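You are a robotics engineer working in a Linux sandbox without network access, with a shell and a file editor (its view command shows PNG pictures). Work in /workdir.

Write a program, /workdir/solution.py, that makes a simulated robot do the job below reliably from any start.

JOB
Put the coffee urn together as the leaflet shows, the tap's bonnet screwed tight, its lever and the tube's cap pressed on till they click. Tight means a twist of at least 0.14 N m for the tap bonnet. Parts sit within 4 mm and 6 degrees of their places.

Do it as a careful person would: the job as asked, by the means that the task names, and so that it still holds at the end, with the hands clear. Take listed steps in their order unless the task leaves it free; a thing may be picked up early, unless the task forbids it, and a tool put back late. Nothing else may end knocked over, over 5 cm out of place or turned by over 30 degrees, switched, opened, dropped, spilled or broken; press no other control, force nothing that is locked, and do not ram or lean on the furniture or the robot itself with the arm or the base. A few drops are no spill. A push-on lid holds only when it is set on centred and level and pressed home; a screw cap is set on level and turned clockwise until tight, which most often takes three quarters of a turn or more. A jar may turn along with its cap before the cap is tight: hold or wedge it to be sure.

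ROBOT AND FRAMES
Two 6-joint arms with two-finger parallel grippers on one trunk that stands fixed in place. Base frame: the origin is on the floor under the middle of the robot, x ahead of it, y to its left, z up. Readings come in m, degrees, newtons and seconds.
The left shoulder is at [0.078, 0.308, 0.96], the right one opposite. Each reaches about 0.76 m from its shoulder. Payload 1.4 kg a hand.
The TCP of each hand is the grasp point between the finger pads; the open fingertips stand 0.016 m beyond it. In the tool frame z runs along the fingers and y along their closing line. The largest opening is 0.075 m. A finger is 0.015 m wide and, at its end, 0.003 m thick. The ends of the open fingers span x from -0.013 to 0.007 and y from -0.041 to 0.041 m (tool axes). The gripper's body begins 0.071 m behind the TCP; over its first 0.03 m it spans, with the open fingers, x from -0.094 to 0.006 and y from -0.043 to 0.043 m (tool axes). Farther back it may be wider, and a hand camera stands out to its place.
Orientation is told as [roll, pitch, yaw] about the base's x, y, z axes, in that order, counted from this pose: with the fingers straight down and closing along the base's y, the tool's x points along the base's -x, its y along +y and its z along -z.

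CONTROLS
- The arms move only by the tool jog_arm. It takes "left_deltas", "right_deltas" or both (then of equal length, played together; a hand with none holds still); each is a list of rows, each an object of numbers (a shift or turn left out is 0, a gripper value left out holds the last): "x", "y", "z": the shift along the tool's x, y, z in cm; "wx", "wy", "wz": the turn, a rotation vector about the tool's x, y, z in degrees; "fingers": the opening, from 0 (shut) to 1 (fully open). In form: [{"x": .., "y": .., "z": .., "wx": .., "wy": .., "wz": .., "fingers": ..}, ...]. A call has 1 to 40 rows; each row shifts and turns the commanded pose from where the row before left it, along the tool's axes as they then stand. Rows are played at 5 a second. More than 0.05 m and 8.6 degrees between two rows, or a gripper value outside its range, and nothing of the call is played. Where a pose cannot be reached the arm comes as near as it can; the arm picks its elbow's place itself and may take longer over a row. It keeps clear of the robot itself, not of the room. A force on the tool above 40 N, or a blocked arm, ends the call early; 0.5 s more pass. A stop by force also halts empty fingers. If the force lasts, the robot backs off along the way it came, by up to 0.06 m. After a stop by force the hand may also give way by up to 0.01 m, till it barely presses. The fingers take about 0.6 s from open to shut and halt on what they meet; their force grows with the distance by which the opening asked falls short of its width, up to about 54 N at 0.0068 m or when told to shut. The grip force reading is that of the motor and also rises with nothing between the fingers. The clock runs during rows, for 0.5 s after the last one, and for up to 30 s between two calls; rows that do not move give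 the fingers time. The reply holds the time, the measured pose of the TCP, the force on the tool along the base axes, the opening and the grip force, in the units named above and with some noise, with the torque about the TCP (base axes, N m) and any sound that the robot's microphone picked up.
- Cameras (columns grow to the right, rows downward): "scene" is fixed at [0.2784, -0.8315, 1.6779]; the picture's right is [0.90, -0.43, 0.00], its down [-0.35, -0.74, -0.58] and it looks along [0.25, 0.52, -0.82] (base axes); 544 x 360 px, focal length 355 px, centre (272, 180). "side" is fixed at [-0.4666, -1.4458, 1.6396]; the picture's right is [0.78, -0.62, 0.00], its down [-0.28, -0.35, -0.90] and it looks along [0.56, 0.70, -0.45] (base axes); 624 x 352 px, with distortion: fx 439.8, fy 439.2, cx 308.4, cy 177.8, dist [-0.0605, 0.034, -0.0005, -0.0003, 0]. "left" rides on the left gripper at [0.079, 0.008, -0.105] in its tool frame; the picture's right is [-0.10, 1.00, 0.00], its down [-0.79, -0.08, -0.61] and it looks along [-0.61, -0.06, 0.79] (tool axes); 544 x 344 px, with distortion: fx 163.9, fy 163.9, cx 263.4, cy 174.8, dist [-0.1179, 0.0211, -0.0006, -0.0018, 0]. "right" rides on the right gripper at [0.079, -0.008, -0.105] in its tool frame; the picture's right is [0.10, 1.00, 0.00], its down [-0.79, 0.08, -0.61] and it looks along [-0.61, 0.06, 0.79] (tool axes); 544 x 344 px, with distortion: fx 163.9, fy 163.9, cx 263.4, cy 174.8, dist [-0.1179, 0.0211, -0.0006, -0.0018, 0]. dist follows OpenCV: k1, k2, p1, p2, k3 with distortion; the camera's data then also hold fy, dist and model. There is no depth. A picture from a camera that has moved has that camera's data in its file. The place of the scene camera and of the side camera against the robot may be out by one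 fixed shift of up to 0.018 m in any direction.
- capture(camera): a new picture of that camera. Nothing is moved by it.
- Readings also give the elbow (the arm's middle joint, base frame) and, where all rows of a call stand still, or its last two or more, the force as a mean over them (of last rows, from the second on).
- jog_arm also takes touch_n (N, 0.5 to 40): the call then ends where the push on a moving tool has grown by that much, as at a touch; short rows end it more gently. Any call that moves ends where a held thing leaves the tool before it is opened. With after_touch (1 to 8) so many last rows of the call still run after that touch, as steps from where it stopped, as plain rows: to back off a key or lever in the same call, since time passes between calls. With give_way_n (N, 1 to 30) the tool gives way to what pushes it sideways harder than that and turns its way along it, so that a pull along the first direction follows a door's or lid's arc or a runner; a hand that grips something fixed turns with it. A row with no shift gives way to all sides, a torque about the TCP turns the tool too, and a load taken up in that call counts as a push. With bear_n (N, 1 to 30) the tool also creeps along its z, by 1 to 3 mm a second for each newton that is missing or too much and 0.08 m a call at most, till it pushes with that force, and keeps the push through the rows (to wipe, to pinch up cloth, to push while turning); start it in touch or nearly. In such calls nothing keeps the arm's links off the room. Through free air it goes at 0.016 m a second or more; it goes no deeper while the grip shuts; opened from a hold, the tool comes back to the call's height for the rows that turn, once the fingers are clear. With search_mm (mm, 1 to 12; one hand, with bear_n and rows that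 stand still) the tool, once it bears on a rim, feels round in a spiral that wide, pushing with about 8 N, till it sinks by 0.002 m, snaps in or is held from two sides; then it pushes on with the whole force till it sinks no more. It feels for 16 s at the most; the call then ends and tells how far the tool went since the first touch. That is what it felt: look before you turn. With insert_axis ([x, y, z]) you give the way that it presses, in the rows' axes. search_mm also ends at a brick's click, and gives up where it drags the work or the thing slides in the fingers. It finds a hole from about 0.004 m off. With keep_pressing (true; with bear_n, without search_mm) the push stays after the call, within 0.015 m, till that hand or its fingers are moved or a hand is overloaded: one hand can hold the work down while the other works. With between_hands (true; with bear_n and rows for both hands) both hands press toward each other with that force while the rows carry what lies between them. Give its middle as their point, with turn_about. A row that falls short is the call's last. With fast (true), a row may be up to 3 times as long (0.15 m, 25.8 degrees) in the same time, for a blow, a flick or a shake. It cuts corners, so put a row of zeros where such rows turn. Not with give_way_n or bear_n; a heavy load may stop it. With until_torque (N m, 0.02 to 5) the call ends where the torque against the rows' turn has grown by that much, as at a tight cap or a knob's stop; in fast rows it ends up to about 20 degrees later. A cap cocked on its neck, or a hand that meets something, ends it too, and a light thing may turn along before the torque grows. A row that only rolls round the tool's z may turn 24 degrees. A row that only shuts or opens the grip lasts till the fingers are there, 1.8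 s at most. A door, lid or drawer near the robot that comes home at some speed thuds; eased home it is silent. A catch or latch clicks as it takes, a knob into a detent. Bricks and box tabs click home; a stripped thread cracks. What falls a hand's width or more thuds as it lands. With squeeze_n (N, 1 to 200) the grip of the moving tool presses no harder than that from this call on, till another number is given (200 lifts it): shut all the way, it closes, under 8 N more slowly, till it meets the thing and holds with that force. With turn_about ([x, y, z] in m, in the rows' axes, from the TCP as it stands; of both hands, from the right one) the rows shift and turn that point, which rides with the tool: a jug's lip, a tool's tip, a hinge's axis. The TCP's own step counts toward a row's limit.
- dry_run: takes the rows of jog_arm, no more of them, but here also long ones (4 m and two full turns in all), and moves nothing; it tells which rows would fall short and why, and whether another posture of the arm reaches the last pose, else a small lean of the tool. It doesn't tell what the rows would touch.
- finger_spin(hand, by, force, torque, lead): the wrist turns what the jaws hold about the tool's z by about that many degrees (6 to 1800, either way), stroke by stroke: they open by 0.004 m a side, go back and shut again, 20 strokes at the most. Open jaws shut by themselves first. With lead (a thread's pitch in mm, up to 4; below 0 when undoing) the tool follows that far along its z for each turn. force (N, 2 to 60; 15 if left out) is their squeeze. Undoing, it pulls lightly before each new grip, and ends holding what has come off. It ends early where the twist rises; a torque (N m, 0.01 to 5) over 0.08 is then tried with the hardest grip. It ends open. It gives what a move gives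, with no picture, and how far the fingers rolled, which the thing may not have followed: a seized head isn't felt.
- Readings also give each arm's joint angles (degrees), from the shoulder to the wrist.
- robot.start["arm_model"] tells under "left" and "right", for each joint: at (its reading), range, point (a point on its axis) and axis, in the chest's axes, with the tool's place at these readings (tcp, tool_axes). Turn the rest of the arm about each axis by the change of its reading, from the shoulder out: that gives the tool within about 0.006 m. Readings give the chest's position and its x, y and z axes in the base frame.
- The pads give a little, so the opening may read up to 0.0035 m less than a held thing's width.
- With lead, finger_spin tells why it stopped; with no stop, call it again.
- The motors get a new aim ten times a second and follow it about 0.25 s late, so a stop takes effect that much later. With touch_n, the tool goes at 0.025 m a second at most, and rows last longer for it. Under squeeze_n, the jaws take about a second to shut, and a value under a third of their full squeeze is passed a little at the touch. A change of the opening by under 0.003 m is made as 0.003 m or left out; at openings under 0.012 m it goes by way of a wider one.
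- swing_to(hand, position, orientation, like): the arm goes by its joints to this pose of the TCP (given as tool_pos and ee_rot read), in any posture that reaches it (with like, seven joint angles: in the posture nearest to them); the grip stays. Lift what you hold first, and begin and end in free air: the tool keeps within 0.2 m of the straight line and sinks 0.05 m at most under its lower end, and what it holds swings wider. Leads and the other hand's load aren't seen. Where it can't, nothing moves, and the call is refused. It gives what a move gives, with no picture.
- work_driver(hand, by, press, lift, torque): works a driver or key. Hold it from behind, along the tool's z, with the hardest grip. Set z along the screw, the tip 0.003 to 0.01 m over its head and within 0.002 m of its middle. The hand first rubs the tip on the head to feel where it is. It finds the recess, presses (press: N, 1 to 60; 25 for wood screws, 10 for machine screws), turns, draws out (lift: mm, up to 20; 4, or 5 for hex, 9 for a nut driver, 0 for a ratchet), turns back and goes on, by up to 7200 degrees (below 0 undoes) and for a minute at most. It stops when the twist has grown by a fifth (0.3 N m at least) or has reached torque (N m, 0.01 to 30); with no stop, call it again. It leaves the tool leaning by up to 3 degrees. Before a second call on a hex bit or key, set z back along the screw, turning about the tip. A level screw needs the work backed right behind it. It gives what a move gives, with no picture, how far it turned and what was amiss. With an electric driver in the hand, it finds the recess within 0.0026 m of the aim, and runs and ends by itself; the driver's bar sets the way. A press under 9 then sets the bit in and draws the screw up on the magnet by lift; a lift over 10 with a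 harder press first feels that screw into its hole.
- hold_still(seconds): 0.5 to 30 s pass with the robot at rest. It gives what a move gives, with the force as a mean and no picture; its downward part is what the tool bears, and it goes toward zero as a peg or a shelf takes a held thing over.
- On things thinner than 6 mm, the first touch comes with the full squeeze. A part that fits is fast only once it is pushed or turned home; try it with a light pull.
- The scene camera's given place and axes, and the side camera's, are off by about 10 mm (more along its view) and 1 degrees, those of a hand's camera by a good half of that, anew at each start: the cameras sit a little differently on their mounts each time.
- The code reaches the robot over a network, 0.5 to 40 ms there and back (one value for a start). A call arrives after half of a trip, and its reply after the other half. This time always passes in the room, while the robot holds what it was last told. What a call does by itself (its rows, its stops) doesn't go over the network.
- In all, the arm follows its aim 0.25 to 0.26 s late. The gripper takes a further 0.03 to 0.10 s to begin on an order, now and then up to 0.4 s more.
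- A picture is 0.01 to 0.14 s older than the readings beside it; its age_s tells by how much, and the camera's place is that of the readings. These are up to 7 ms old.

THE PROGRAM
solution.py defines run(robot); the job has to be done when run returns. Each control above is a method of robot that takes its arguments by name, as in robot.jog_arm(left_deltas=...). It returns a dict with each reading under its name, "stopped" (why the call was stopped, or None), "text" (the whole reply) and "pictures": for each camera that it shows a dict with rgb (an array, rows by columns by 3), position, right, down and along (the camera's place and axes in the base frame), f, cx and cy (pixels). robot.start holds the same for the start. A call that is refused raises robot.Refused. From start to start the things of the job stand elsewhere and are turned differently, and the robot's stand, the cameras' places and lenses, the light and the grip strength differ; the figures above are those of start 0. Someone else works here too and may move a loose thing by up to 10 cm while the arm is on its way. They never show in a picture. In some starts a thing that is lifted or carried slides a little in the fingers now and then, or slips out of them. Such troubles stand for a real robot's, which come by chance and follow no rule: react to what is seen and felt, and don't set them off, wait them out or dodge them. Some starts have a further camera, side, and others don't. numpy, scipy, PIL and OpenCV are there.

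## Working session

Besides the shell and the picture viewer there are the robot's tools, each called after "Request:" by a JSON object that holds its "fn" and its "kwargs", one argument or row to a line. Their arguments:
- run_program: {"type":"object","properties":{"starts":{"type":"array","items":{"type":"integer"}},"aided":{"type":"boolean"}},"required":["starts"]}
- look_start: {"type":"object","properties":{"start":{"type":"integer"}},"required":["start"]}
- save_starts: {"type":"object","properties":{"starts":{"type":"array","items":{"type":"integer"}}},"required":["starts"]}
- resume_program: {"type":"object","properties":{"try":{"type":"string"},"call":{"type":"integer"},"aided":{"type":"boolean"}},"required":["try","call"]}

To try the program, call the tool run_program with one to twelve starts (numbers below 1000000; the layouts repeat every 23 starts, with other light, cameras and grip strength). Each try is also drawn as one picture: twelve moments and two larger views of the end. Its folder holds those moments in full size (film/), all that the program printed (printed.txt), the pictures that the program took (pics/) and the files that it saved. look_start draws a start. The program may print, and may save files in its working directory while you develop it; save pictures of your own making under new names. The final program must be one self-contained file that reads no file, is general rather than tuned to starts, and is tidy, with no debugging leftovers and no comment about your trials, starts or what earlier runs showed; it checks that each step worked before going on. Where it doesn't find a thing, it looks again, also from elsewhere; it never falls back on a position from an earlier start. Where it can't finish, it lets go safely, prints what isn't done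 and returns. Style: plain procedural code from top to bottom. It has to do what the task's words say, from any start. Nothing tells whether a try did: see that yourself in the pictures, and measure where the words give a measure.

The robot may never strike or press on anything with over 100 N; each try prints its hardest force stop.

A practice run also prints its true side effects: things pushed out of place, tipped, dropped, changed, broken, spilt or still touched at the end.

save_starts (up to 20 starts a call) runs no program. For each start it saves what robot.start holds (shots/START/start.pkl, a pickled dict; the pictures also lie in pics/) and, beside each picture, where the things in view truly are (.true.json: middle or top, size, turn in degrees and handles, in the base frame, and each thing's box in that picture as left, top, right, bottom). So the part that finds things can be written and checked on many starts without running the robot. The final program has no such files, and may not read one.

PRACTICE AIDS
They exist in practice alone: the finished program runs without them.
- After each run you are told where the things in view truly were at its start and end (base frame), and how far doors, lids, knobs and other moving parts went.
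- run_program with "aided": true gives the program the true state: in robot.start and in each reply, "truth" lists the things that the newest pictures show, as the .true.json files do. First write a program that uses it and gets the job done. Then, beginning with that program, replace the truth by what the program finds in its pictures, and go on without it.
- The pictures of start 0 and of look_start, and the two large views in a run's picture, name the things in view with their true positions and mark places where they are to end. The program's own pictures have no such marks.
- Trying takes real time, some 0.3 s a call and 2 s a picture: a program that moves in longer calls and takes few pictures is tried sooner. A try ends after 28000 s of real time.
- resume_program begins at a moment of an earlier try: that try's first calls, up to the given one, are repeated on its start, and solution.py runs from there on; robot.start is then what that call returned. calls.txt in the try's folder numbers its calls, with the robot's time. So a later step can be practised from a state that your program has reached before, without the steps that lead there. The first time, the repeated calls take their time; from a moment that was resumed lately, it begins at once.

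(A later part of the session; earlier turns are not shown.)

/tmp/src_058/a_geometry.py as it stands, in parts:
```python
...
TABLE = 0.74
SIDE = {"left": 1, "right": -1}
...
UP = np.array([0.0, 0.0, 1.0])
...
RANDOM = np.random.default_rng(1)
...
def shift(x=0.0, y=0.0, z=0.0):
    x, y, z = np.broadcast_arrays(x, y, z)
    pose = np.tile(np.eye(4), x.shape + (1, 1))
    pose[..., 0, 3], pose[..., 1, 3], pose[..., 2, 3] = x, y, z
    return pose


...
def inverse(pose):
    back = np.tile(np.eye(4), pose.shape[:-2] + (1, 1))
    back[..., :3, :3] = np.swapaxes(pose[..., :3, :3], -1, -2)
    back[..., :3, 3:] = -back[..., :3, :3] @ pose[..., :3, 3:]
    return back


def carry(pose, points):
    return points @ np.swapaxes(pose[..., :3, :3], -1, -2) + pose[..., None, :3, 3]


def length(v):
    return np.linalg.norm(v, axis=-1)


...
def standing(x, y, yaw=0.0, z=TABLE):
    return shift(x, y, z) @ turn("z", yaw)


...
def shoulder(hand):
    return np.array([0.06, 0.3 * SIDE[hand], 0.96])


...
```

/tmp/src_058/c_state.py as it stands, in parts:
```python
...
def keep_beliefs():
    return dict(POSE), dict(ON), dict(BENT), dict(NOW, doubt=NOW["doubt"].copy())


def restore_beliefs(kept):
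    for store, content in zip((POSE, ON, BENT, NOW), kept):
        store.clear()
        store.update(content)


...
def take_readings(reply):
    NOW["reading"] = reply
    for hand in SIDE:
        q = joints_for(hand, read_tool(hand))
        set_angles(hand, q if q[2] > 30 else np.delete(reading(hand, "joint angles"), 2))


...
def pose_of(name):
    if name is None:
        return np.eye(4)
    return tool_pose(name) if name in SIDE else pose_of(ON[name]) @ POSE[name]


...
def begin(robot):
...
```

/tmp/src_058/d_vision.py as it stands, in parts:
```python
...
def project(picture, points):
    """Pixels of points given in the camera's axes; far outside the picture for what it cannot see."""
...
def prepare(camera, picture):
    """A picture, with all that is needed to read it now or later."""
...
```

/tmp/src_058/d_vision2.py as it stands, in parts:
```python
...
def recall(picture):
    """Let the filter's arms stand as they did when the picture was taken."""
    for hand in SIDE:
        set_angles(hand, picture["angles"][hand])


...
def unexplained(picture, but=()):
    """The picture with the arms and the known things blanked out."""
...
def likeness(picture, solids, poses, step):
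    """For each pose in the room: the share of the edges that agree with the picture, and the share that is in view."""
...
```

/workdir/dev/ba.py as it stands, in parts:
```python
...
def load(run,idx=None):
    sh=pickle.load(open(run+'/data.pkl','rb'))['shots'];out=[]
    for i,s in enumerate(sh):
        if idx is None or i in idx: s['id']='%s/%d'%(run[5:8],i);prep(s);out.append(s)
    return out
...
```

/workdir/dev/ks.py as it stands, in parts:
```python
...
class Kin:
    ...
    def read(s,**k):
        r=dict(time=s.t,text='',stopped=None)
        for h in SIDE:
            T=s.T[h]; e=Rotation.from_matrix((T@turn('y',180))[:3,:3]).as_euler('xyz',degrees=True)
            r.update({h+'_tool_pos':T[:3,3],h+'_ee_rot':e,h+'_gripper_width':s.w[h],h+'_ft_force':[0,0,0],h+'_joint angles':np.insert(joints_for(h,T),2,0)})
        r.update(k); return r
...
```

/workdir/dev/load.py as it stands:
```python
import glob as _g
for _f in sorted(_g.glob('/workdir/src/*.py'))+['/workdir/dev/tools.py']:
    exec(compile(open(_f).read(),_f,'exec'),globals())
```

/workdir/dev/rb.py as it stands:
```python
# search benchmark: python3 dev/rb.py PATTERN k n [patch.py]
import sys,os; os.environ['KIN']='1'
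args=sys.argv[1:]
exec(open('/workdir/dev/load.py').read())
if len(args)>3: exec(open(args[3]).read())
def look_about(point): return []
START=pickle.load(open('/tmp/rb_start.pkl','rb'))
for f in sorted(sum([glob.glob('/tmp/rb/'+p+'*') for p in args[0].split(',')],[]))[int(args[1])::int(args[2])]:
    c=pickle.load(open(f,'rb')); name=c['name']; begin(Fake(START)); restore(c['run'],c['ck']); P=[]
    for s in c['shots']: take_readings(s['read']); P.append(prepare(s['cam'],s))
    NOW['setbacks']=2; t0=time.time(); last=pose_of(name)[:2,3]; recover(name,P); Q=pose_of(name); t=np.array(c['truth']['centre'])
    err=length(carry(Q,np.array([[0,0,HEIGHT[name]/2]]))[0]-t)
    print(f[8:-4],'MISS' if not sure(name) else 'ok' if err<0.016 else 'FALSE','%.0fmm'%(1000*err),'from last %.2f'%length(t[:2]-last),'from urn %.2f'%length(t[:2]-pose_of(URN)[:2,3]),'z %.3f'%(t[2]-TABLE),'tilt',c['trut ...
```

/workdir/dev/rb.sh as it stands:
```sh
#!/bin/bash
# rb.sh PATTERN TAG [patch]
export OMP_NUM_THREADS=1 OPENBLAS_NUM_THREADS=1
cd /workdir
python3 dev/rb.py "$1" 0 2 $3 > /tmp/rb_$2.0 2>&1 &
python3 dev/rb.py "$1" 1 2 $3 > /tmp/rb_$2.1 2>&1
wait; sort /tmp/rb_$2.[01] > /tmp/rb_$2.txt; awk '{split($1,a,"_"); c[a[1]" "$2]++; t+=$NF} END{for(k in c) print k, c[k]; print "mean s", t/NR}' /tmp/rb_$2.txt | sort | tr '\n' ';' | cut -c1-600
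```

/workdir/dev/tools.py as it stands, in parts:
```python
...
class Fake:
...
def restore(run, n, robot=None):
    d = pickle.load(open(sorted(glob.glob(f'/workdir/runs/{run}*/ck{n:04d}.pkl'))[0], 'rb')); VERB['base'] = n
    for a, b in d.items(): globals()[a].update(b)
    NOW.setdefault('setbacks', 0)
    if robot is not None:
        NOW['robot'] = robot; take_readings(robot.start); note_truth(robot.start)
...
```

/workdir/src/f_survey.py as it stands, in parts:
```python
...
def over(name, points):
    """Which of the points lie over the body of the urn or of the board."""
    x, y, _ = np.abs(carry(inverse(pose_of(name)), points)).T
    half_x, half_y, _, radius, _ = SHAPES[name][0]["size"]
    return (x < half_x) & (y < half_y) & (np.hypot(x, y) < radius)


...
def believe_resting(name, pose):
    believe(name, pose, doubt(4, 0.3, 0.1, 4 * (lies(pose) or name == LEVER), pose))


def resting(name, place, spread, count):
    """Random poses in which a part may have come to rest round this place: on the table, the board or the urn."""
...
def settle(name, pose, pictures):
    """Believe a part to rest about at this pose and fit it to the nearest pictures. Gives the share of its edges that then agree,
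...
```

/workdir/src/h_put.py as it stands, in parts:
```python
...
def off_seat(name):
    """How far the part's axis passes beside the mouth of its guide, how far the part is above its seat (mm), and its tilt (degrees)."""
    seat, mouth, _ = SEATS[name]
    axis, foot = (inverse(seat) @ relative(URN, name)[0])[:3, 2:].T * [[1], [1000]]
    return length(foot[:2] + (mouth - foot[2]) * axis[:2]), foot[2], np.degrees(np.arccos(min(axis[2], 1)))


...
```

```bash
cd /workdir && python3 - <<'E' 2>&1 | cut -c1-400
import pickle
c=pickle.load(open('/tmp/rb/stem_061_start417_206.pkl','rb'))
print(c.keys()); print(c['truth']); print(len(c['shots']), [s['cam'] for s in c['shots']])
E
cat dev/rs.py | cut -c1-260; cat src/d_vision.py | cut -c1-190; cat src/b_shapes.py | cut -c1-200
```

```text
dict_keys(['run', 'ck', 'name', 'truth', 'shots', 'was'])
{'name': 'pump stem', 'centre': [0.562, -0.187, 0.757], 'size': [0.055, 0.055, 0.19], 'yaw': 97.0, 'tilt': 97, 'foot_top_z': [0.707, 0.806]}
9 ['left', 'left', 'left', 'right', 'right', 'right', 'scene', 'left', 'left']
# where real slips left the parts
import os; os.environ['KIN']='1'
exec(open('/workdir/dev/load.py').read())
for run in sorted(glob.glob('/workdir/runs/0[3-9]*')):
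    if not os.path.exists(run+'/data.pkl') or 'left the tool' not in open(run+'/printed.txt').read(): continue
    d=pickle.load(open(run+'/data.pkl','rb')); T={}
    for i,(n,c,k,r) in enumerate(d['log']):
        if 'left the tool' in (r.get('stopped') or ''):
            h='left' if 'left_deltas' in k else 'right'; s=[s for s in d['shots'] if s['n']<n]
            if not s or h not in s[-1]['held']: continue
            s=s[-1]; name=s['held'][h]; a=[x for x in d['shots'] if x['n']>n]; t=a[min(3,len(a)-1)]['truth'].get(name) if a else None
            p=np.array(r[h+'_tool_pos']); U=s['pose'][URN][:2,3] if 'pose' in s else np.zeros(2)
            print(run[-12:],name,'tool z %.2f  from urn %.2f'%(p[2]-TABLE,length(p[:2]-U)),t and ('lands %.2f from tool, z %.2f tilt %s, %.2f from urn'%(length(np.array(t['centre'][:2])-p[:2]),t['centre'][2]-TABLE,t.get('tilt'),length(np.array(t['centre'][:2])


# ---------------------------------------------------------------- edges in pictures

def project(picture, points):
    """Pixels of points given in the camera's axes; far outside the picture for what it cannot see."""
    depth = np.maximum(points[..., 2], 1e-3)
    x, y = points[..., 0] / depth, points[..., 1] / depth
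    k1, k2, p1, p2, k3 = map(float, picture.get("dist", np.zeros(5)))
    r = np.minimum(x * x + y * y, 9)
    scale = 1 + r * (k1 + r * (k2 + r * k3))
    u = (x * scale + 2 * p1 * x * y + p2 * (r + 2 * x * x)) * picture["f"] + (picture["cx"] - 0.5)
    v = (y * scale + 2 * p2 * x * y + p1 * (r + 2 * y * y)) * picture.get("fy", picture["f"]) + (picture["cy"] - 0.5)
    return np.clip(np.stack([u, v], -1), -9000, 9000)


def colours(image, pixels):
    flat = pixels.reshape(-1, 2).astype(np.float32)
    grid = np.resize(flat, (len(flat) // 1000 + 1, min(len(flat), 1000) or 1, 2))
    values = cv2.remap(image, grid, None, cv2.INTER_LINEAR)
    return values.reshape((-1,) + image.shape[2:])[:len(flat)].reshape(pixels.shape[:-1] + image.shape[2:])


def edge_samples(solids, spacing):
    """Points on the edges of solids. Each has a place, a direction and the normals of the two faces that meet there.
    A point on a round side has the axis as its place, and a radius: it goes round with the eye."""
    rows, (ex, ey, ez) = [], np.eye(3)

    def add(solid, cue, place, along, first, second, outward, rule, radius=0.0):
        place = np.atleast_2d(place)
        vectors = [np.broadcast_to(v, place.shape) @ solid["at"][:3, :3].T for v in (along, first, second, outward)]
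        rows.append([carry(solid["at"], place)] + vectors + [np.full(len(place), v) for v in (cue, rule, radius)])

    def spread(half):
        count = int(np.clip(2 * half / spacing, 2, 40))
        return ((np.arange(count) + 0.5) / count * 2 - 1)[:, None] * half

    def ring(r):
        around = np.linspace(0, 2 * np.pi, int(np.clip(2 * np.pi * r / spacing, 10, 90)), endpoint=False)[:, None]
        return np.cos(around) * ex + np.sin(around) * ey

    for solid in solids:
        hx, hy, hz, radius, bore = solid["size"]
        for kind, cue in solid["edges"].items():
            rule, end = {"lip": "always", "hole": "always", "collar": "facing"}.get(kind, "contour"), -ez if kind == "bottom" else ez
            if radius < 1 and kind == "sides":
                for side in (-1, 1):
                    add(solid, cue, spread(hz) * ez, ez, ex, ex, 0 * ez, "always", side * radius)
            elif radius < 1 and kind == "bead":
                for side in (-1, 1):
                    add(solid, cue, (radius - hz) * ring(radius), np.cross(ez, ring(radius)), ex, ex, 0 * ez, "always", side * hz)
            elif radius < 1 and kind == "band":
                for side in (-1, 1):
                    out = ring(2 * radius)
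                    add(solid, cue, radius * out + side * hz * ez, np.cross(ez, out), out, out, side * ez, "facing")
            elif radius < 1:
                r = bore if kind == "hole" else radius
                out = ring(r)
                add(solid, cue, r * out + hz * end, np.cross(ez, out), out, end, {"always": out, "facing": ez}.get(rule, out + end), rule)
            else:
                for out, along, a, b in ((ex, ey, hx, hy), (ey, -ex, hy, hx), (-ex, -ey, hx, hy), (-ey, ex, hy, hx)):
                    if kind == "sides":
                        add(solid, cue, a * out + b * along + spread(hz) * ez, ez, out, along, out + along, rule)
                    else:
                        add(solid, cue, a * out + spread(b) * along + hz * end, along, out, end, out + end * (rule == "contour"), rule)
    return dict(zip(("place", "along", "first", "second", "outward", "cue", "rule", "radius"), map(np.concatenate, zip(*rows))))


def finger_edges(width):
    """The inner and outer edges of the fingertips and their ends, in the tool's axes."""
    lines = [((-6, 0, 10), (-34, 0, -29), (-1, -1, 0), 12), ((5, 4, 13), (6, 7.9, -10), (1, 1, 0), 10), ((4.8, 0.8, 16), (4.8, 2.2, 16), (0, 0, 1), 3)]
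    rows = []
    for a, b, outward, count in lines:
        for side in (-1, 1):
            place = (np.linspace(a, b, count) + [0, 500 * width, 0]) * [1, side, 1] / 1000
            along, out = np.tile(unit(place[-1] - place[0]), (count, 1)), np.tile(np.multiply(outward, [1.0, side, 1]), (count, 1))
            rows.append([place, along, out, out, out] + [np.full(count, v) for v in (DARK, "always", 0.0)])
    return dict(zip(("place", "along", "first", "second", "outward", "cue", "rule", "radius"), map(np.concatenate, zip(*rows))))


def outline(samples, poses):
    """The edge points of a thing at these poses in the camera's axes: their places in the thing's axes, the outward
    direction square to the edge and the line of sight, and whether the edge shows."""
    sight = inverse(poses)[..., None, :3, 3].astype(np.float32) - samples["place"].astype(np.float32)
    along, radius = samples["along"].astype(np.float32), samples["radius"][:, None].astype(np.float32)
    toward = sight - (sight * along).sum(-1, keepdims=True) * along
    cosine = np.minimum(np.abs(radius) / (length(toward)[..., None] + 1e-9), 1)
    toward = unit(toward)
    square = np.cross(along, toward)
    out = cosine * toward + np.sign(radius) * np.sqrt(1 - cosine ** 2) * square
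    first, second = (sight * samples["first"]).sum(-1) > 0, (sight * samples["second"]).sum(-1) > 0
    shows = np.where(samples["rule"] == "contour", first != second, (samples["rule"] == "always") | first)
    outward = square * np.sign((square * (out + samples["outward"].astype(np.float32))).sum(-1, keepdims=True))
    return samples["place"].astype(np.float32) + np.abs(radius) * out, outward, shows


def contrast(step, level, cue):
    """How well a step in colour across an edge agrees with the cue."""
    agrees = (step * CUES[cue]).sum(-1)
    return np.where(cue == STEEL, np.maximum(agrees, length(step) / 2.5), agrees) / (level + 30)


def edge_scores(picture, samples, poses, reach):
    """For each pose and edge point, -0.5 to 1 for how well an edge within reach (pixels) agrees; whether it is in the
    clear part of the picture; and whether it faces the camera."""
    places, outward, faces = outline(samples, poses)
    poses = poses.astype(np.float32)
    points = carry(poses, places)
    across = outward @ np.swapaxes(poses[..., :3, :3], -1, -2) * (length(points)[..., None] * np.float32(reach / picture["f"]))
    pixels = project(picture, points - across), project(picture, points + across)
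    inner, outer = (colours(picture["soft" if np.mean(reach) > 2 else "fine"], p) for p in pixels)
    shows = faces & (colours(picture["clear"], pixels[0]) > 250) & (colours(picture["clear"], pixels[1]) > 250)
    return np.clip(contrast(outer - inner, (inner + outer).mean(-1) / 2, samples["cue"]) / 0.22, -0.5, 1), shows, faces


def hidden(solids, eye, points):
    """Which points lie behind one of the solids, seen from the eye."""
    back, size = solids
    start = carry(back, eye[None])
    way = carry(back, points) - start
    way = np.where(np.abs(way) < 1e-9, 1e-9, way)
    a, b = (-size[:, None, :3] - start) / way, (size[:, None, :3] - start) / way
    near, far = np.maximum(np.minimum(a, b).max(-1), 0), np.minimum(np.maximum(a, b).min(-1), 1 - 0.003 / length(way))
    square, middle = (way[..., :2] ** 2).sum(-1), -(way[..., :2] * start[..., :2]).sum(-1)
    middle /= square
    miss = (start[..., :2] ** 2).sum(-1) - square * middle ** 2
    outer, inner = (np.sqrt(np.maximum(np.maximum(size[:, k, None], 0) ** 2 - miss, 0) / square) for k in (3, 4))
    near, far = np.maximum(near, middle - outer), np.minimum(far, middle + outer)
    return ((near < far) & ((near < middle - inner) | (far > middle + inner))).any(0)


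def unhidden(picture, name, samples, pose):
    """Which edge points no thing or arm hides, for a pose of the thing in the camera's axes.
    A black part does not show in front of the urn's black base either."""
    if name in SIDE:
        return np.ones(len(samples["cue"]), bool)
    places, outward, _ = outline(samples, pose)
    camera = pose_of(picture["camera"])
    eye, points = camera[:3, 3], carry(camera @ pose, places + 0.0005 * outward)
    others = {other: pose_of(other) for other in SHAPES if sure(other) and other != name}
    arms = [solid for hand in SIDE if ON[picture["camera"]] != hand for solid in arm_solids(hand, angles(hand))]
    lost = hidden(solids_of({**others, name: camera @ pose}, arms), eye, points)
    if name in (BONNET, CAP) and ON[name] is None and sure(URN):
        lost |= hidden(solids_of({}, placed(URN_BASE, pose_of(URN))), eye, eye + 3 * (points - eye))
    return ~lost


def blank(picture, clear, corners, grow):
    """Blank out what lies between these points, given in the camera's axes."""
    points = np.concatenate([np.linspace(a, corners, 4).reshape(-1, 3) for a in corners[::len(corners) // 12 + 1]] + [corners])
    points = points[points[:, 2] > 0.3 * length(points)]
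    if len(points):
        hull = cv2.convexHull(np.round(project(picture, points)).astype(np.int32))
        cv2.fillConvexPoly(clear, hull, 0)
        cv2.polylines(clear, [hull], True, 0, 2 * grow)


def mask_the_hand(picture):
    """Blank out the picture's border and the camera's own gripper."""
    picture["clear"] = np.pad(np.full(np.subtract(picture["rgb"].shape[:2], 6), 255, np.uint8), 3)
    if ON[picture["camera"]] in SIDE:
        finger = np.array([(5, 0, 16), (-4, 0, 16), (5, 3, 16), (6, 16, -32), (6, 24, -50), (6, 24, -76), (-62, 0, -58), (6, 0, -70)])
        finger = finger + [0, 500 * picture["width"], 0]
        body = [(x, y, z) for x in (-94, 6) for y in (-46, 46) for z in (-60, -105)] + [(-15, y, -135) for y in (-30, 30)]
        for corners in (finger, finger * [1, -1, 1], np.array(body)):
            blank(picture, picture["clear"], carry(inverse(POSE[picture["camera"]]), corners / 1000), 2)


def prepare(camera, picture):
    """A picture, with all that is needed to read it now or later."""
    image = picture["rgb"].astype(np.float32)
    picture = dict(picture, camera=f"{camera} camera", angles={hand: angles(hand) for hand in SIDE}, width=opening(camera) if camera in SIDE else 0,
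                   fine=cv2.GaussianBlur(image, (0, 0), 0.6), soft=cv2.GaussianBlur(image, (0, 0), 1.4))
    mask_the_hand(picture)
    return picture


def photograph(camera):
    return prepare(camera, call("capture", camera=camera)["pictures"][camera])


def motion_in_picture(picture, pose, places):
    """The pixels of points on a thing, and how they move with small shifts and turns of the thing."""
    pixels = project(picture, carry(pose @ nudge(np.r_[np.zeros((1, 6)), 1e-5 * np.eye(6)]), places.astype(float)))
    return pixels[0], np.moveaxis(pixels[1:] - pixels[0], 0, -1) / 1e-5


def nearest_edges(picture, pixels, normals, cue, reach):
    """How far along each normal the edge lies (pixels), and its strength."""
    steps = np.arange(-reach - 1.5, reach + 1.6, 0.5)
    line = pixels[:, None] + steps[:, None] * normals[:, None]
    profile = sum(colours(picture["fine"], line + k * normals[:, None, ::-1] * [-1, 1]) for k in (-0.8, 0, 0.8)) / 3
    strength = contrast(profile[:, 2:] - profile[:, :-2], profile.mean((1, 2))[:, None], cue[:, None])
    peak = (strength[:, 1:-1] >= strength[:, 2:]) & (strength[:, 1:-1] > strength[:, :-2])
    merit = peak * np.clip(strength[:, 1:-1], 0, 0.25) ** 0.7 * np.exp(-0.5 * (steps[2:-2] / (0.8 * reach)) ** 2)
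    best = merit.argmax(1)
    before, at, after = (strength[np.arange(len(best)), best + k] for k in range(3))
    found = merit.max(1) > 0
    return found * (steps[2:-2][best] + 0.25 * (before - after) / np.minimum(before - 2 * at + after, -1e-9)), found * at


def fit(picture, name, expected, covariance, solids=None):
    """Fit the edges of a thing (or of a hand's fingers) to a picture, near its expected pose in the camera's axes.
    Gives the measured pose, its weight, the share of the edge points that agree and their number; None if too little shows."""
    if name in SIDE:
        samples = finger_edges(picture["width"])
        picture = dict(picture, clear=np.full_like(picture["clear"], 255))
    else:
        solids = solids or SHAPES[name]
        gap = min(length(carry(expected, np.array([s["at"][:3, 3] for s in solids]))))
        samples = edge_samples(solids, 2.5 * max(gap, 0.1) / picture["f"])
    prior = np.linalg.inv(covariance + doubt(0.01, 0.01, 0.001, 0.001))

    def showing(pose):
        keep = edge_scores(picture, samples, pose, 1)[1]
        keep = keep & unhidden(picture, name, samples, pose) if keep.any() else keep
        return {key: value[keep] for key, value in samples.items()}

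    best, cloud, part = np.zeros(6), covariance, showing(expected)
    for round_ in range(6):
        if len(part["cue"]) < 8:
            return None
        motion = motion_in_picture(picture, expected @ nudge(best), outline(part, expected)[0])[1]
        spread = np.sqrt(np.einsum("nij,jk,nik->n", motion, cloud, motion).mean())
        if spread < 1.0:
            break
        few = {key: value[::len(value) // 70 + 1] for key, value in part.items()}
        guesses = np.r_[[best], RANDOM.multivariate_normal(best, cloud * 1.5, int(np.clip(200 * spread, 300, 2500)), check_valid="ignore")]
        scores, shows, _ = edge_scores(picture, few, expected @ nudge(guesses), np.clip(spread / 2.5, 1.3, 4))
        order = np.argsort(-(scores * shows).mean(1) + 0.006 * np.einsum("ki,ij,kj->k", guesses, prior, guesses))
        elite = guesses[order[:15]]
        best, cloud = elite[0], 0.35 * (elite - elite[0]).T @ (elite - elite[0]) / 15 + 0.06 * cloud
        part = showing(expected @ nudge(best)) if round_ < 2 else part

    for reach in (3.5, 2.5, 2):
        pose = expected @ nudge(best)
        part = showing(pose)
        if len(part["cue"]) < 8:
            return None
        places, outward, _ = outline(part, pose)
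        pixels, motion = motion_in_picture(picture, pose, places)
        normals = unit(np.einsum("nij,nj->ni", motion[..., :3], part["along"]))[:, ::-1] * [-1, 1]
        normals *= np.sign(np.einsum("ni,nij,nj->n", normals, motion[..., :3], outward))[:, None]
        offset, strength = nearest_edges(picture, pixels, normals, part["cue"], reach)
        # The seventh unknown lets all edges lie a little too far out or in, as blur makes them.
        slope = np.c_[np.einsum("ni,nij->nj", normals, motion), np.ones(len(offset))]
        step, pull = np.zeros(7), np.diag([0.0] * 6 + [1 / 0.35 ** 2])
        for _ in range(4):
            weights = np.clip((strength - 0.025) / 0.08, 0, 1) / (1 + ((offset - slope @ step) / (reach / 3)) ** 2) / (0.25 + len(offset) / 100)
            normal = (slope.T * weights) @ slope + pull
            step = np.linalg.solve(normal + np.pad(prior, (0, 1)), (slope.T * weights) @ offset - np.r_[prior @ best, 0])
        best = apart(expected, pose @ nudge(step[:6]))
    weight = normal[:6, :6] - np.outer(normal[6, :6], normal[6, :6]) / normal[6, 6]
    loose = np.linalg.solve(normal + np.pad(prior, (0, 1)) * 1e-3, (slope.T * weights) @ (offset - slope @ step))
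    agree = (np.abs(offset - slope @ step) < 1.0) & (strength > 0.035)
    return dict(pose=expected @ nudge(best), ahead=loose[:6], weight=weight, share=agree.mean(), count=len(agree), surprise=best @ prior @ best)


# ---------------------------------------------------------------- the things

# How the inside of an edge looks against its outside: weights on the step in red, green and blue going outward.
# Steel mirrors what is round it, so any other step counts for it too.
DARK, PALE, GREY, GREEN, RED, DEEP_RED, BLUE, STEEL = range(8)
CUES = np.float32([[1 / 3] * 3, [-0.7, 0, 0], [-0.8, 1.3, -0.5], [0.8, -1.3, 0.5], [-0.8, 0.8, 0], [-0.4, 1, 0],
                   [0, 1.5, -1.5], [-0.64, 1.04, -0.4]])


def tube(radius, z0, z1, bore=0.0, at=np.eye(4), **edges):
    """A round solid. Its edges that show: sides, top and bottom (against the background), lip (all the top),
    collar (the near half of the top), hole, bead (a rolled rim), band (a painted ring)."""
    return dict(at=at @ shift(z=(z0 + z1) / 2000), size=np.array([radius, radius, (z1 - z0) / 2, radius, bore or -999]) / 1000, edges=edges)


def block(half_x, half_y, z0, z1, at=np.eye(4), **edges):
    """A square solid. Its edges that show: sides and top (against the background), lip (all the top)."""
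    return dict(at=at @ shift(z=(z0 + z1) / 2000), size=np.array([half_x, half_y, (z1 - z0) / 2, 9999, -999]) / 1000, edges=edges)


def placed(solids, pose):
    return [dict(solid, at=pose @ solid["at"]) for solid in solids]


def all_round(cue):
    return dict(sides=cue, top=cue, bottom=cue)


URN, BOARD, PLUNGER, SPRING, BONNET, LEVER = "coffee urn", "tap parts board", "tap plunger", "tap spring", "tap bonnet", "tap lever"
GLASS, CAP, STEM, BASKET, SPREADER, LID = "sight tube", "tube cap", "pump stem", "coffee basket", "spreader plate", "urn lid"
LEAFLET = "leaflet"
WIDE, INNER = (BASKET, SPREADER, LID), (STEM, BASKET, SPREADER, LID)
TAP, GAUGE = shift(0.165), shift(0.0705, 0.1)
ALONG_X, ALONG_Y = turn("y", 90), turn("x", -90)
URN_BASE = [tube(93.2, 0, 54, sides=DARK, bottom=DARK, collar=DARK)]
URN_BODY = [tube(91.8, 257.5, 260.3, 86, bead=STEEL), tube(88, 54, 257.5, 86)] + URN_BASE
SHAPES = {
    URN: URN_BODY + [tube(15, 73, 114.6, 11, at=TAP, sides=DARK, top=DARK), tube(6.6, 47.1, 66, at=TAP, sides=DARK, bottom=DARK),
                     tube(11, 66, 76, at=TAP), tube(8, 86, 152, at=shift(z=0.085) @ ALONG_X),
                     tube(11.7, 221, 246, 7, at=GAUGE), tube(11.7, 70, 97, 7, at=GAUGE)]
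    + [block(12, 4, z, z + 9, at=turn("z", bearing(GAUGE[:2, 3])) @ shift(0.099)) for z in (76, 226)]
    + [tube(6.1, -25, 25, at=shift(0, s * 0.122, 0.2158) @ ALONG_X, sides=DARK) for s in (-1, 1)]
    + [tube(6.1, -14, 14, at=shift(x, s * 0.103, 0.2158) @ ALONG_Y, sides=DARK) for s in (-1, 1) for x in (-0.031, 0.031)],
    BOARD: [block(110, 25, 0, 22.2, lip=PALE)],
    PLUNGER: [tube(10, 5, 18.7, sides=RED, top=RED), tube(8, 0, 5, bottom=RED), tube(4.6, 18.7, 53.5, sides=STEEL, top=STEEL)],
    SPRING: [tube(7.8, 0, 16, 5.5, **all_round(DARK))],
    LEVER: [tube(9.7, 0, 15.4, sides=RED, bottom=RED), block(4.3, 7.9, 15.4, 28, sides=RED), block(4.3, 9.1, 28, 40, sides=RED),
            block(4.3, 10.4, 40, 52, sides=RED, top=RED)],
    GLASS: [tube(6, 0, 175, sides=BLUE, top=BLUE)],
    BONNET: [tube(20.9, 0, 17.8, **all_round(DARK))],
    CAP: [tube(14.6, 0, 24, **all_round(DARK))],
    STEM: [tube(27.4, 0, 10.2, lip=STEEL), tube(4.9, 10.2, 190, sides=STEEL, top=STEEL), tube(13, 110, 112.6, lip=STEEL)],
    BASKET: [tube(70.6, 60, 62.7, 66, collar=GREEN, top=STEEL), tube(69.3, 2, 60, 66), tube(66, 0, 3), tube(9, 3, 70.5, 5.2, hole=DARK)],
    SPREADER: [tube(71.6, 0, 3.8, lip=PALE), tube(15.2, 3.8, 16, 9.2, hole=DARK)],
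    LID: [tube(94.3, 0, 11.6, lip=GREY), tube(60, 11.6, 20), tube(30, 20, 25), tube(9, 25, 33.4), tube(16.9, 33.4, 48, **all_round(DARK))],
    LEAFLET: [block(210, 149, -3, 0, at=shift(z=0.002) @ turn("x", 62) @ shift(0, 0.149), lip=PALE), block(210, 25, 0, 250, at=shift(0, 0.17))],
}
UP_CLOSE = {GLASS: [tube(6, 0, 175, **all_round(BLUE))] + [tube(6, z - 1, z + 1, band=RED) for z in np.linspace(44, 131.8, 5)],
            BASKET: [tube(70.3, 59.8, 62.3, 67.1, lip=STEEL, hole=DARK), tube(9, 3, 70.4, 4.7, hole=DARK)],
            LID: [tube(94.4, 0, 12, lip=STEEL), tube(17, 33.5, 47.5, **all_round(DARK))]}
IN_HAND = {**UP_CLOSE, LEVER: [tube(9.7, 0, 15.4, bottom=DEEP_RED)], BASKET: [tube(69.6, 1.7, 60, sides=STEEL, bottom=STEEL)]}
ON_BOARD = {PLUNGER: shift(-0.085, 0, 0.022), SPRING: shift(-0.03, 0, 0.022), LEVER: standing(0.028, 0, 90, 0.022), GLASS: shift(0.085, 0, 0.004)}
SURROUNDINGS = [block(3000, 3000, -500, 0, at=shift(z=TABLE)), block(170, 400, -500, 0, at=shift(0, 0, 0.91))]
```

```bash
cd /workdir && cat > dev/rbv.py <<'E'
# view a benchmark case: python3 dev/rbv.py CASE
import sys,os; os.environ['KIN']='1'
args=sys.argv[1:]
exec(open('/workdir/dev/load.py').read())
START=pickle.load(open('/tmp/rb_start.pkl','rb'))
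rows=[]
for case in args:
    c=pickle.load(open('/tmp/rb/'+case+'.pkl','rb')); name=c['name']; begin(Fake(START)); restore(c['run'],c['ck']); P=[]
    for s in c['shots']: take_readings(s['read']); P.append(prepare(s['cam'],s))
    t=np.array(c['truth']['centre']); tiles=[]
    for p in P[-11:]:
        recall(p); px=project(p,carry(inverse(pose_of(p['camera'])),t[None]))[0]
        u=unexplained(p,(URN,)+INNER if name in INNER else (BOARD,))
        im=p['rgb'].copy(); im[u['clear']==0]=(im[u['clear']==0]*0.5+[60,0,60]).astype(np.uint8)
        im=np.pad(im,((200,200),(200,200),(0,0))); x,y=np.clip(px,-100,[644,444]).astype(int)+200
        tiles.append(im[y-80:y+80,x-80:x+80])
    tiles+=[0*tiles[0]]*(11-len(tiles)); rows.append(np.hstack(tiles))
cv2.imwrite('/workdir/pics/a.png',np.vstack(rows)[...,::-1])
E
python3 dev/rbv.py stem_050_start28_284 stem_058_start318_622 stem_060_start414_840 stem_060_start416_329 stem_061_start407_221 stem_061_start417_206 stem_061_start419_204 2>&1 | tail -3
```

```text
(no output)
```

View /workdir/pics/a.png

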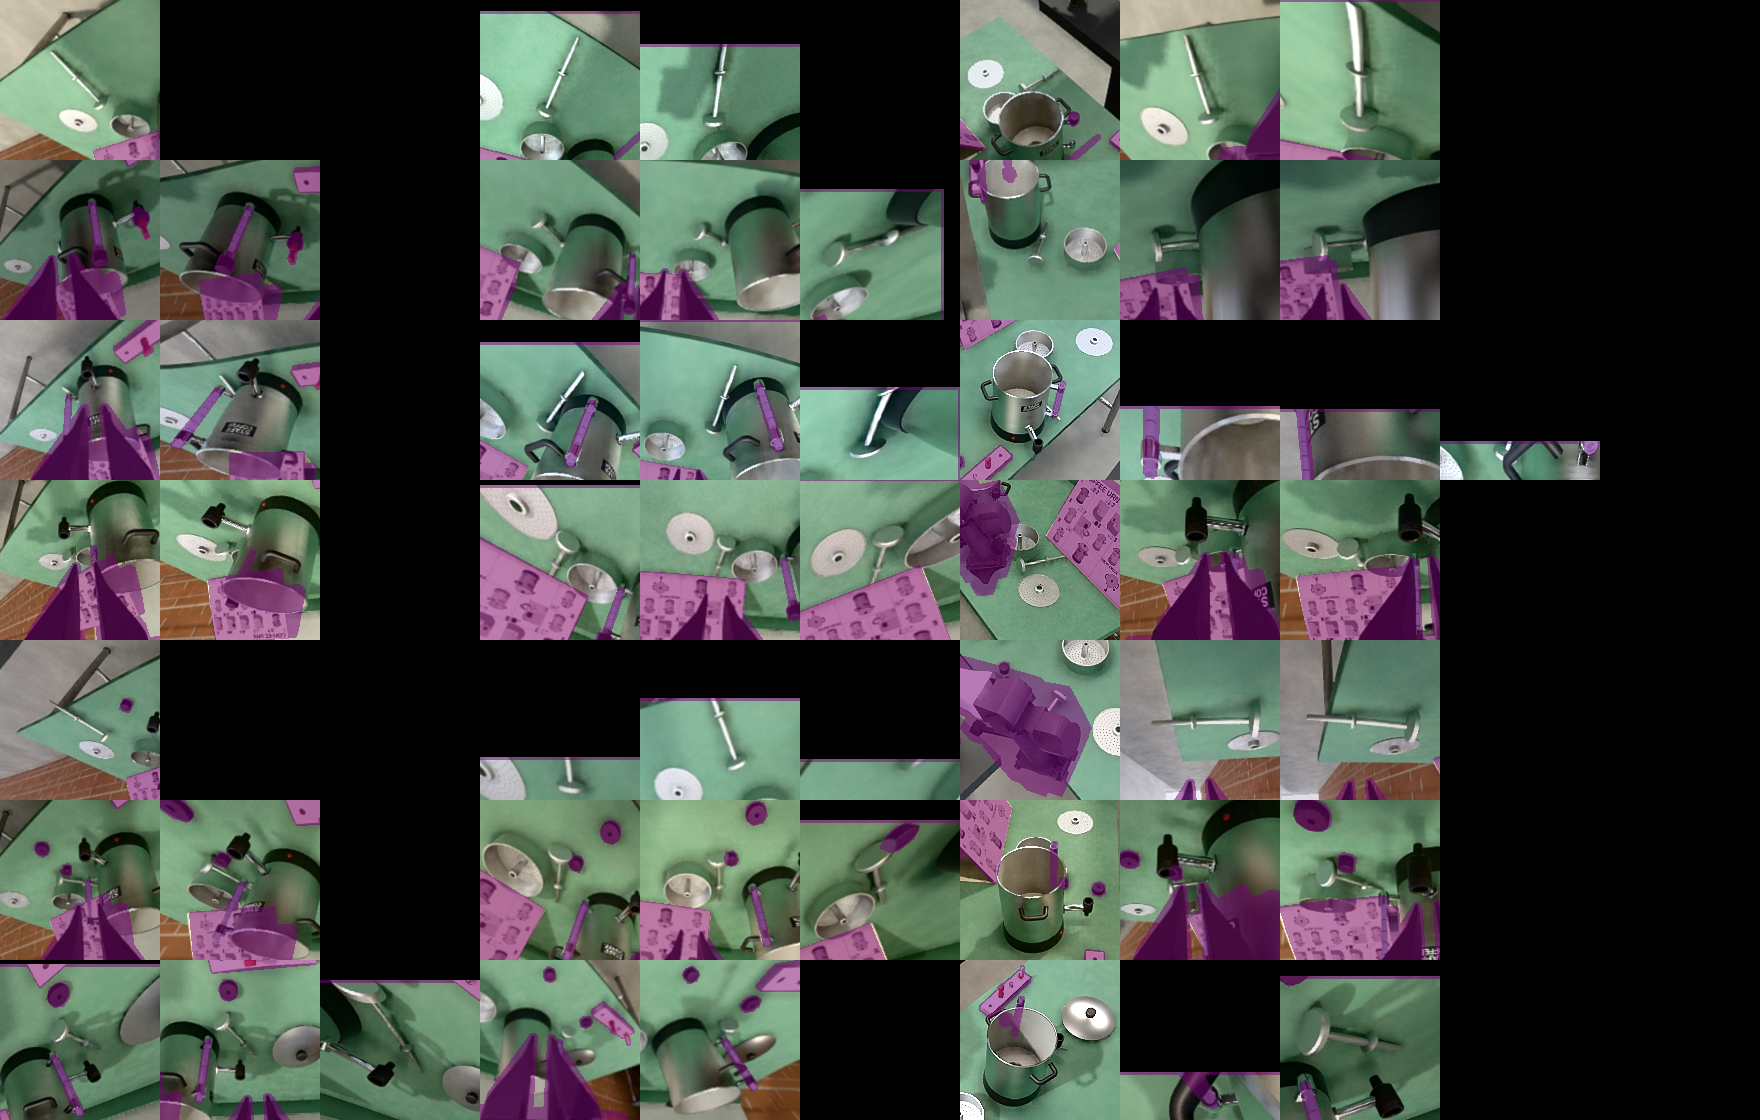

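```bash
cd /workdir && cat > /tmp/p1.py <<'E'
def level(poses):
    """Which poses are those of a part that lies or stands freely on the table or the board."""
    return (poses[..., 2, 3] < TABLE + 0.05) & ((poses[..., 2, 2] < 0.01) | (poses[..., 2, 2] > 0.9999))


def likeliest(name, pictures, poses, step):
    """The few unlike poses, among these or near them, that agree best with the pictures."""
    for fine in (step, 0.6 * step):
        total = np.zeros((2, len(poses)))
        for picture in pictures:
            recall(picture)
            total += likeness(picture, SHAPES[name], poses, fine)
        merit = total[0] / (total[1] + 1.5)
        ends, best = carry(poses, np.outer([0, max(HEIGHT[name], 0.06)], UP)), []
        for _ in range(min(len(poses), 100 if fine == step else 4)):
            best.append(poses[merit.argmax()])
            merit[length(ends - ends[merit.argmax()]).max(1) < 3 * step] = -1
        poses = np.repeat(np.reshape(best, (-1, 4, 4)), 150, 0)
        middles = shift(*carry(poses, np.array([[0, 0, HEIGHT[name] / 2]]))[:, 0].T)
        poses = middles @ standing(*RANDOM.normal(0, [[step], [step], [700 * step]], (3, len(poses))), 0) @ inverse(middles) @ poses
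    return best


def recover(name, pictures):
    """Seek a part that was lost, however it may lie now: first far round its last place, then from close by."""
    last = [pose_of(name)] + [pose_of(URN) @ SEATS[name][0] @ shift(z=(name in FASTENED) * SEATS[name][2] / 1000)] * int(off_seat(name)[0] < 20)
    best, middle = last[0], np.array([[0, 0, HEIGHT[name] / 2]])
    for spread, count, step in ((0.1, 120000, 0.006), (0.008, 20000, 0.003)):
        place = carry(best, middle)
        pictures += look_about(np.r_[place[0, :2], TABLE + 0.02 + 0.24 * over(URN, place)])
        poses = resting(name, place[0], spread, count)
        poses = poses[np.min([length(poses[:, :2, 3] - shoulder(hand)[:2]) for hand in SIDE], 0) < 0.85]
        candidates = last + [best]
        for chosen, but in ((level(poses), () if name in INNER else (BOARD,)), (~level(poses), (URN,) + INNER if name in INNER else (BOARD,))):
            views = []
            for picture in pictures[-11:]:
                recall(picture)
                views.append(unexplained(picture, but))
            candidates += likeliest(name, views, poses[chosen], step) if chosen.any() else []
        merits = []
        for pose in candidates:
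            kept = keep_beliefs()
            merits.append(settle(name, pose, pictures))
            restore_beliefs(kept)
        if os.environ.get('V'):
            t=np.array(c['truth']['centre']); print('   ',' | '.join('%.0f %.2f%s'%(1000*length(carry(p,middle)[0]-t),m,'L' if level(p) else '') for p,m in zip(candidates,merits)))
        best, found = candidates[int(np.argmax(merits))], max(merits) > 0.68 - 0.02 * NOW["setbacks"]
        if found:
            believe_resting(name, best)
        take_readings(NOW["reading"])
    if found:
        settle(name, best, pictures)
        ASTRAY.discard(name)
        take_readings(NOW["reading"])
E
sed -n 1,149p src/a_geometry.py | grep -n "^def " ; grep -n "def lies" -A3 src/*.py; (timeout 560 dev/rb.sh "stem" p1 /tmp/p1.py; grep -v " ok " /tmp/rb_p1.txt | cut -c1-120 ) 2>&1 | head -50
```

```text
21:def shift(x=0.0, y=0.0, z=0.0):
28:def turn(axis, degrees):
37:def nudge(six):
44:def apart(a, b):
50:def inverse(pose):
57:def carry(pose, points):
61:def length(v):
65:def unit(v):
69:def bearing(v):
73:def wrap(degrees):
77:def standing(x, y, yaw=0.0, z=TABLE):
81:def lies(pose):
85:def pointing(heading, pitch=0.0, roll=0.0):
99:def shoulder(hand):
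103:def links(hand, q):
112:def joints_for(hand, tool):
129:def slack(q):
134:def hand_balls(width):
src/a_geometry.py:81:def lies(pose):
src/a_geometry.py-82-    return pose[2, 2] < 0.5
src/a_geometry.py-83-
src/a_geometry.py-84-
mean s 10.9118;stem FALSE 5;stem MISS 9;stem ok 20;
stem_048_start28_264 MISS 82mm from last 0.07 from urn 0.01 z 0.143 tilt 49 10s
stem_048_start28_302 MISS 82mm from last 0.07 from urn 0.01 z 0.143 tilt 49 10s
stem_050_start28_284 FALSE 970mm from last 0.34 from urn 0.33 z 0.017 tilt 97 10s
stem_050_start31_395 MISS 81mm from last 0.08 from urn 0.20 z 0.066 tilt 63 9s
stem_050_start35_188 FALSE 418mm from last 0.15 from urn 0.41 z 0.017 tilt 97 11s
stem_060_start400_331 MISS 97mm from last 0.08 from urn 0.06 z 0.157 tilt 0 11s
stem_060_start400_371 MISS 97mm from last 0.08 from urn 0.06 z 0.157 tilt 0 10s
stem_060_start407_729 FALSE 253mm from last 0.03 from urn 0.02 z 0.142 tilt 50 11s
stem_060_start407_810 FALSE 313mm from last 0.22 from urn 0.02 z 0.143 tilt 49 14s
stem_060_start407_868 MISS 277mm from last 0.33 from urn 0.02 z 0.143 tilt 49 13s
stem_060_start411_545 MISS 59mm from last 0.03 from urn 0.02 z 0.147 tilt 24 12s
stem_060_start411_583 MISS 59mm from last 0.03 from urn 0.02 z 0.147 tilt 24 10s
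stem_060_start414_840 FALSE 141mm from last 0.09 from urn 0.11 z 0.017 tilt 97 11s
stem_060_start416_329 MISS 123mm from last 0.10 from urn 0.31 z 0.017 tilt 97 12s
```

```bash
cd /workdir && V=1 OMP_NUM_THREADS=1 python3 dev/rb.py stem_050_start28_284,stem_050_start31_395,stem_050_start35_188,stem_060_start407_729,stem_060_start407_810,stem_060_start414_840,stem_060_start416_329,stem_061_start41 0 1 /tmp/p1.py 2>&1 | cut -c1-200
```

```text
    347 0.23L | 347 0.23L | 5 0.80L | 9 0.81L | 13 0.64L | 9 0.80L | 237 0.25 | 329 0.00 | 274 0.00 | 262 0.00
    347 0.22L | 9 0.81L | 6 0.81L | 1 0.80L | 5 0.81L | 9 0.80L | 15 0.57 | 16 0.57 | 14 0.57 | 14 0.53
stem_050_start28_284 ok 4mm from last 0.34 from urn 0.33 z 0.017 tilt 97 11s
    81 0.37L | 81 0.37L | 331 0.51L | 329 0.57L | 641 0.00L | 330 0.48L | 33 0.52 | 42 0.48 | 28 0.52 | 124 0.34
    81 0.37L | 329 0.57L | 329 0.54L | 328 0.57L | 329 0.49L | 327 0.57L | 332 0.32 | 329 0.42 | 330 0.45 | 334 0.34
stem_050_start31_395 MISS 81mm from last 0.08 from urn 0.20 z 0.066 tilt 63 9s
    168 0.29L | 168 0.31L | 477 0.62L | 428 0.54L | 491 0.61L | 470 0.60L | 412 0.44 | 431 0.33 | 427 0.30 | 418 0.52
    168 0.31L | 477 0.62L | 478 0.63L | 485 0.63L | 463 0.58L | 472 0.61L | 498 0.42 | 500 0.47 | 442 0.46 | 460 0.31
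stem_050_start35_188 MISS 168mm from last 0.15 from urn 0.41 z 0.017 tilt 97 10s
    57 0.00L | 20 0.17L | 57 0.00L | 302 0.49L | 321 0.47L | 329 0.45L | 290 0.48L | 141 0.46 | 153 0.40 | 145 0.31 | 154 0.41
    57 0.00L | 20 0.16L | 302 0.50L | 309 0.45L | 301 0.43L | 307 0.44L | 304 0.44L | 300 0.43 | 297 0.42 | 299 0.38 | 294 0.41
stem_060_start407_729 MISS 57mm from last 0.03 from urn 0.02 z 0.142 tilt 50 11s
    140 0.13 | 140 0.13 | 312 0.77L | 372 0.50L | 361 0.54L | 324 0.51L | 158 0.33 | 149 0.38 | 154 0.36 | 159 0.32
    140 0.13 | 312 0.78L | 314 0.78L | 311 0.78L | 308 0.59L | 317 0.74L | 295 0.40 | 289 0.29 | 292 0.39 | 286 0.30
stem_060_start407_810 FALSE 313mm from last 0.22 from urn 0.02 z 0.143 tilt 49 14s
    117 0.00L | 117 0.00L | 393 0.51L | 166 0.49L | 156 0.49L | 165 0.39L | 156 0.00 | 208 0.41 | 190 0.44 | 212 0.36
    117 0.00L | 393 0.51L | 407 0.59L | 419 0.59L | 387 0.56L | 378 0.55L | 386 0.46 | 419 0.43 | 397 0.48 | 403 0.48
stem_060_start414_840 MISS 117mm from last 0.09 from urn 0.11 z 0.017 tilt 97 11s
    123 0.28L | 123 0.26L | 322 0.46L | 321 0.57L | 323 0.48L | 324 0.57L | 266 0.37 | 288 0.43 | 288 0.44 | 264 0.00
    123 0.26L | 321 0.58L | 319 0.59L | 324 0.59L | 321 0.59L | 322 0.57L | 322 0.56 | 328 0.54 | 327 0.45 | 325 0.44
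stem_060_start416_329 MISS 123mm from last 0.10 from urn 0.31 z 0.017 tilt 97 10s
    120 0.40L | 120 0.39L | 550 0.54L | 544 0.53L | 12 0.75L | 543 0.52L | 189 0.35 | 215 0.00 | 210 0.42 | 230 0.40
    120 0.37L | 12 0.73L | 12 0.71L | 12 0.65L | 14 0.75L | 8 0.86L | 70 0.26 | 43 0.27 | 63 0.31 | 68 0.29
stem_061_start417_206 ok 8mm from last 0.09 from urn 0.18 z 0.017 tilt 97 11s
    120 0.39L | 120 0.37L | 9 0.74L | 2 0.73L | 705 0.00L | 739 0.48L | 216 0.00 | 222 0.00 | 227 0.42 | 213 0.39
    120 0.37L | 9 0.73L | 12 0.75L | 8 0.75L | 5 0.73L | 2 0.92L | 17 0.37 | 75 0.27 | 22 0.36 | 14 0.44
stem_061_start417_234 ok 8mm from last 0.09 from urn 0.18 z 0.017 tilt 97 10s
    149 0.22L | 149 0.27L | 534 0.54L | 3 0.82L | 537 0.57L | 543 0.53L | 136 0.31 | 182 0.32 | 174 0.33 | 85 0.36
    149 0.22L | 3 0.81L | 5 0.81L | 10 0.83L | 4 0.83L | 26 0.80L | 77 0.33 | 47 0.38 | 89 0.25 | 79 0.33
stem_061_start419_204 ok 2mm from last 0.13 from urn 0.17 z 0.017 tilt 97 11s
    149 0.33L | 149 0.30L | 427 0.50L | 410 0.53L | 437 0.49L | 3 0.76L | 444 0.00 | 440 0.00 | 207 0.27 | 133 0.38
    149 0.31L | 3 0.71L | 3 0.76L | 4 0.79L | 0 0.69L | 7 0.73L | 79 0.39 | 78 0.38 | 66 0.47 | 50 0.36
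stem_061_start419_228 ok 4mm from last 0.13 from urn 0.17 z 0.017 tilt 97 8s
```

```bash
cd /workdir && cat dev/load.py | cut -c1-250
```

```text
import glob as _g
for _f in sorted(_g.glob('/workdir/src/*.py'))+['/workdir/dev/tools.py']:
    exec(compile(open(_f).read(),_f,'exec'),globals())
```

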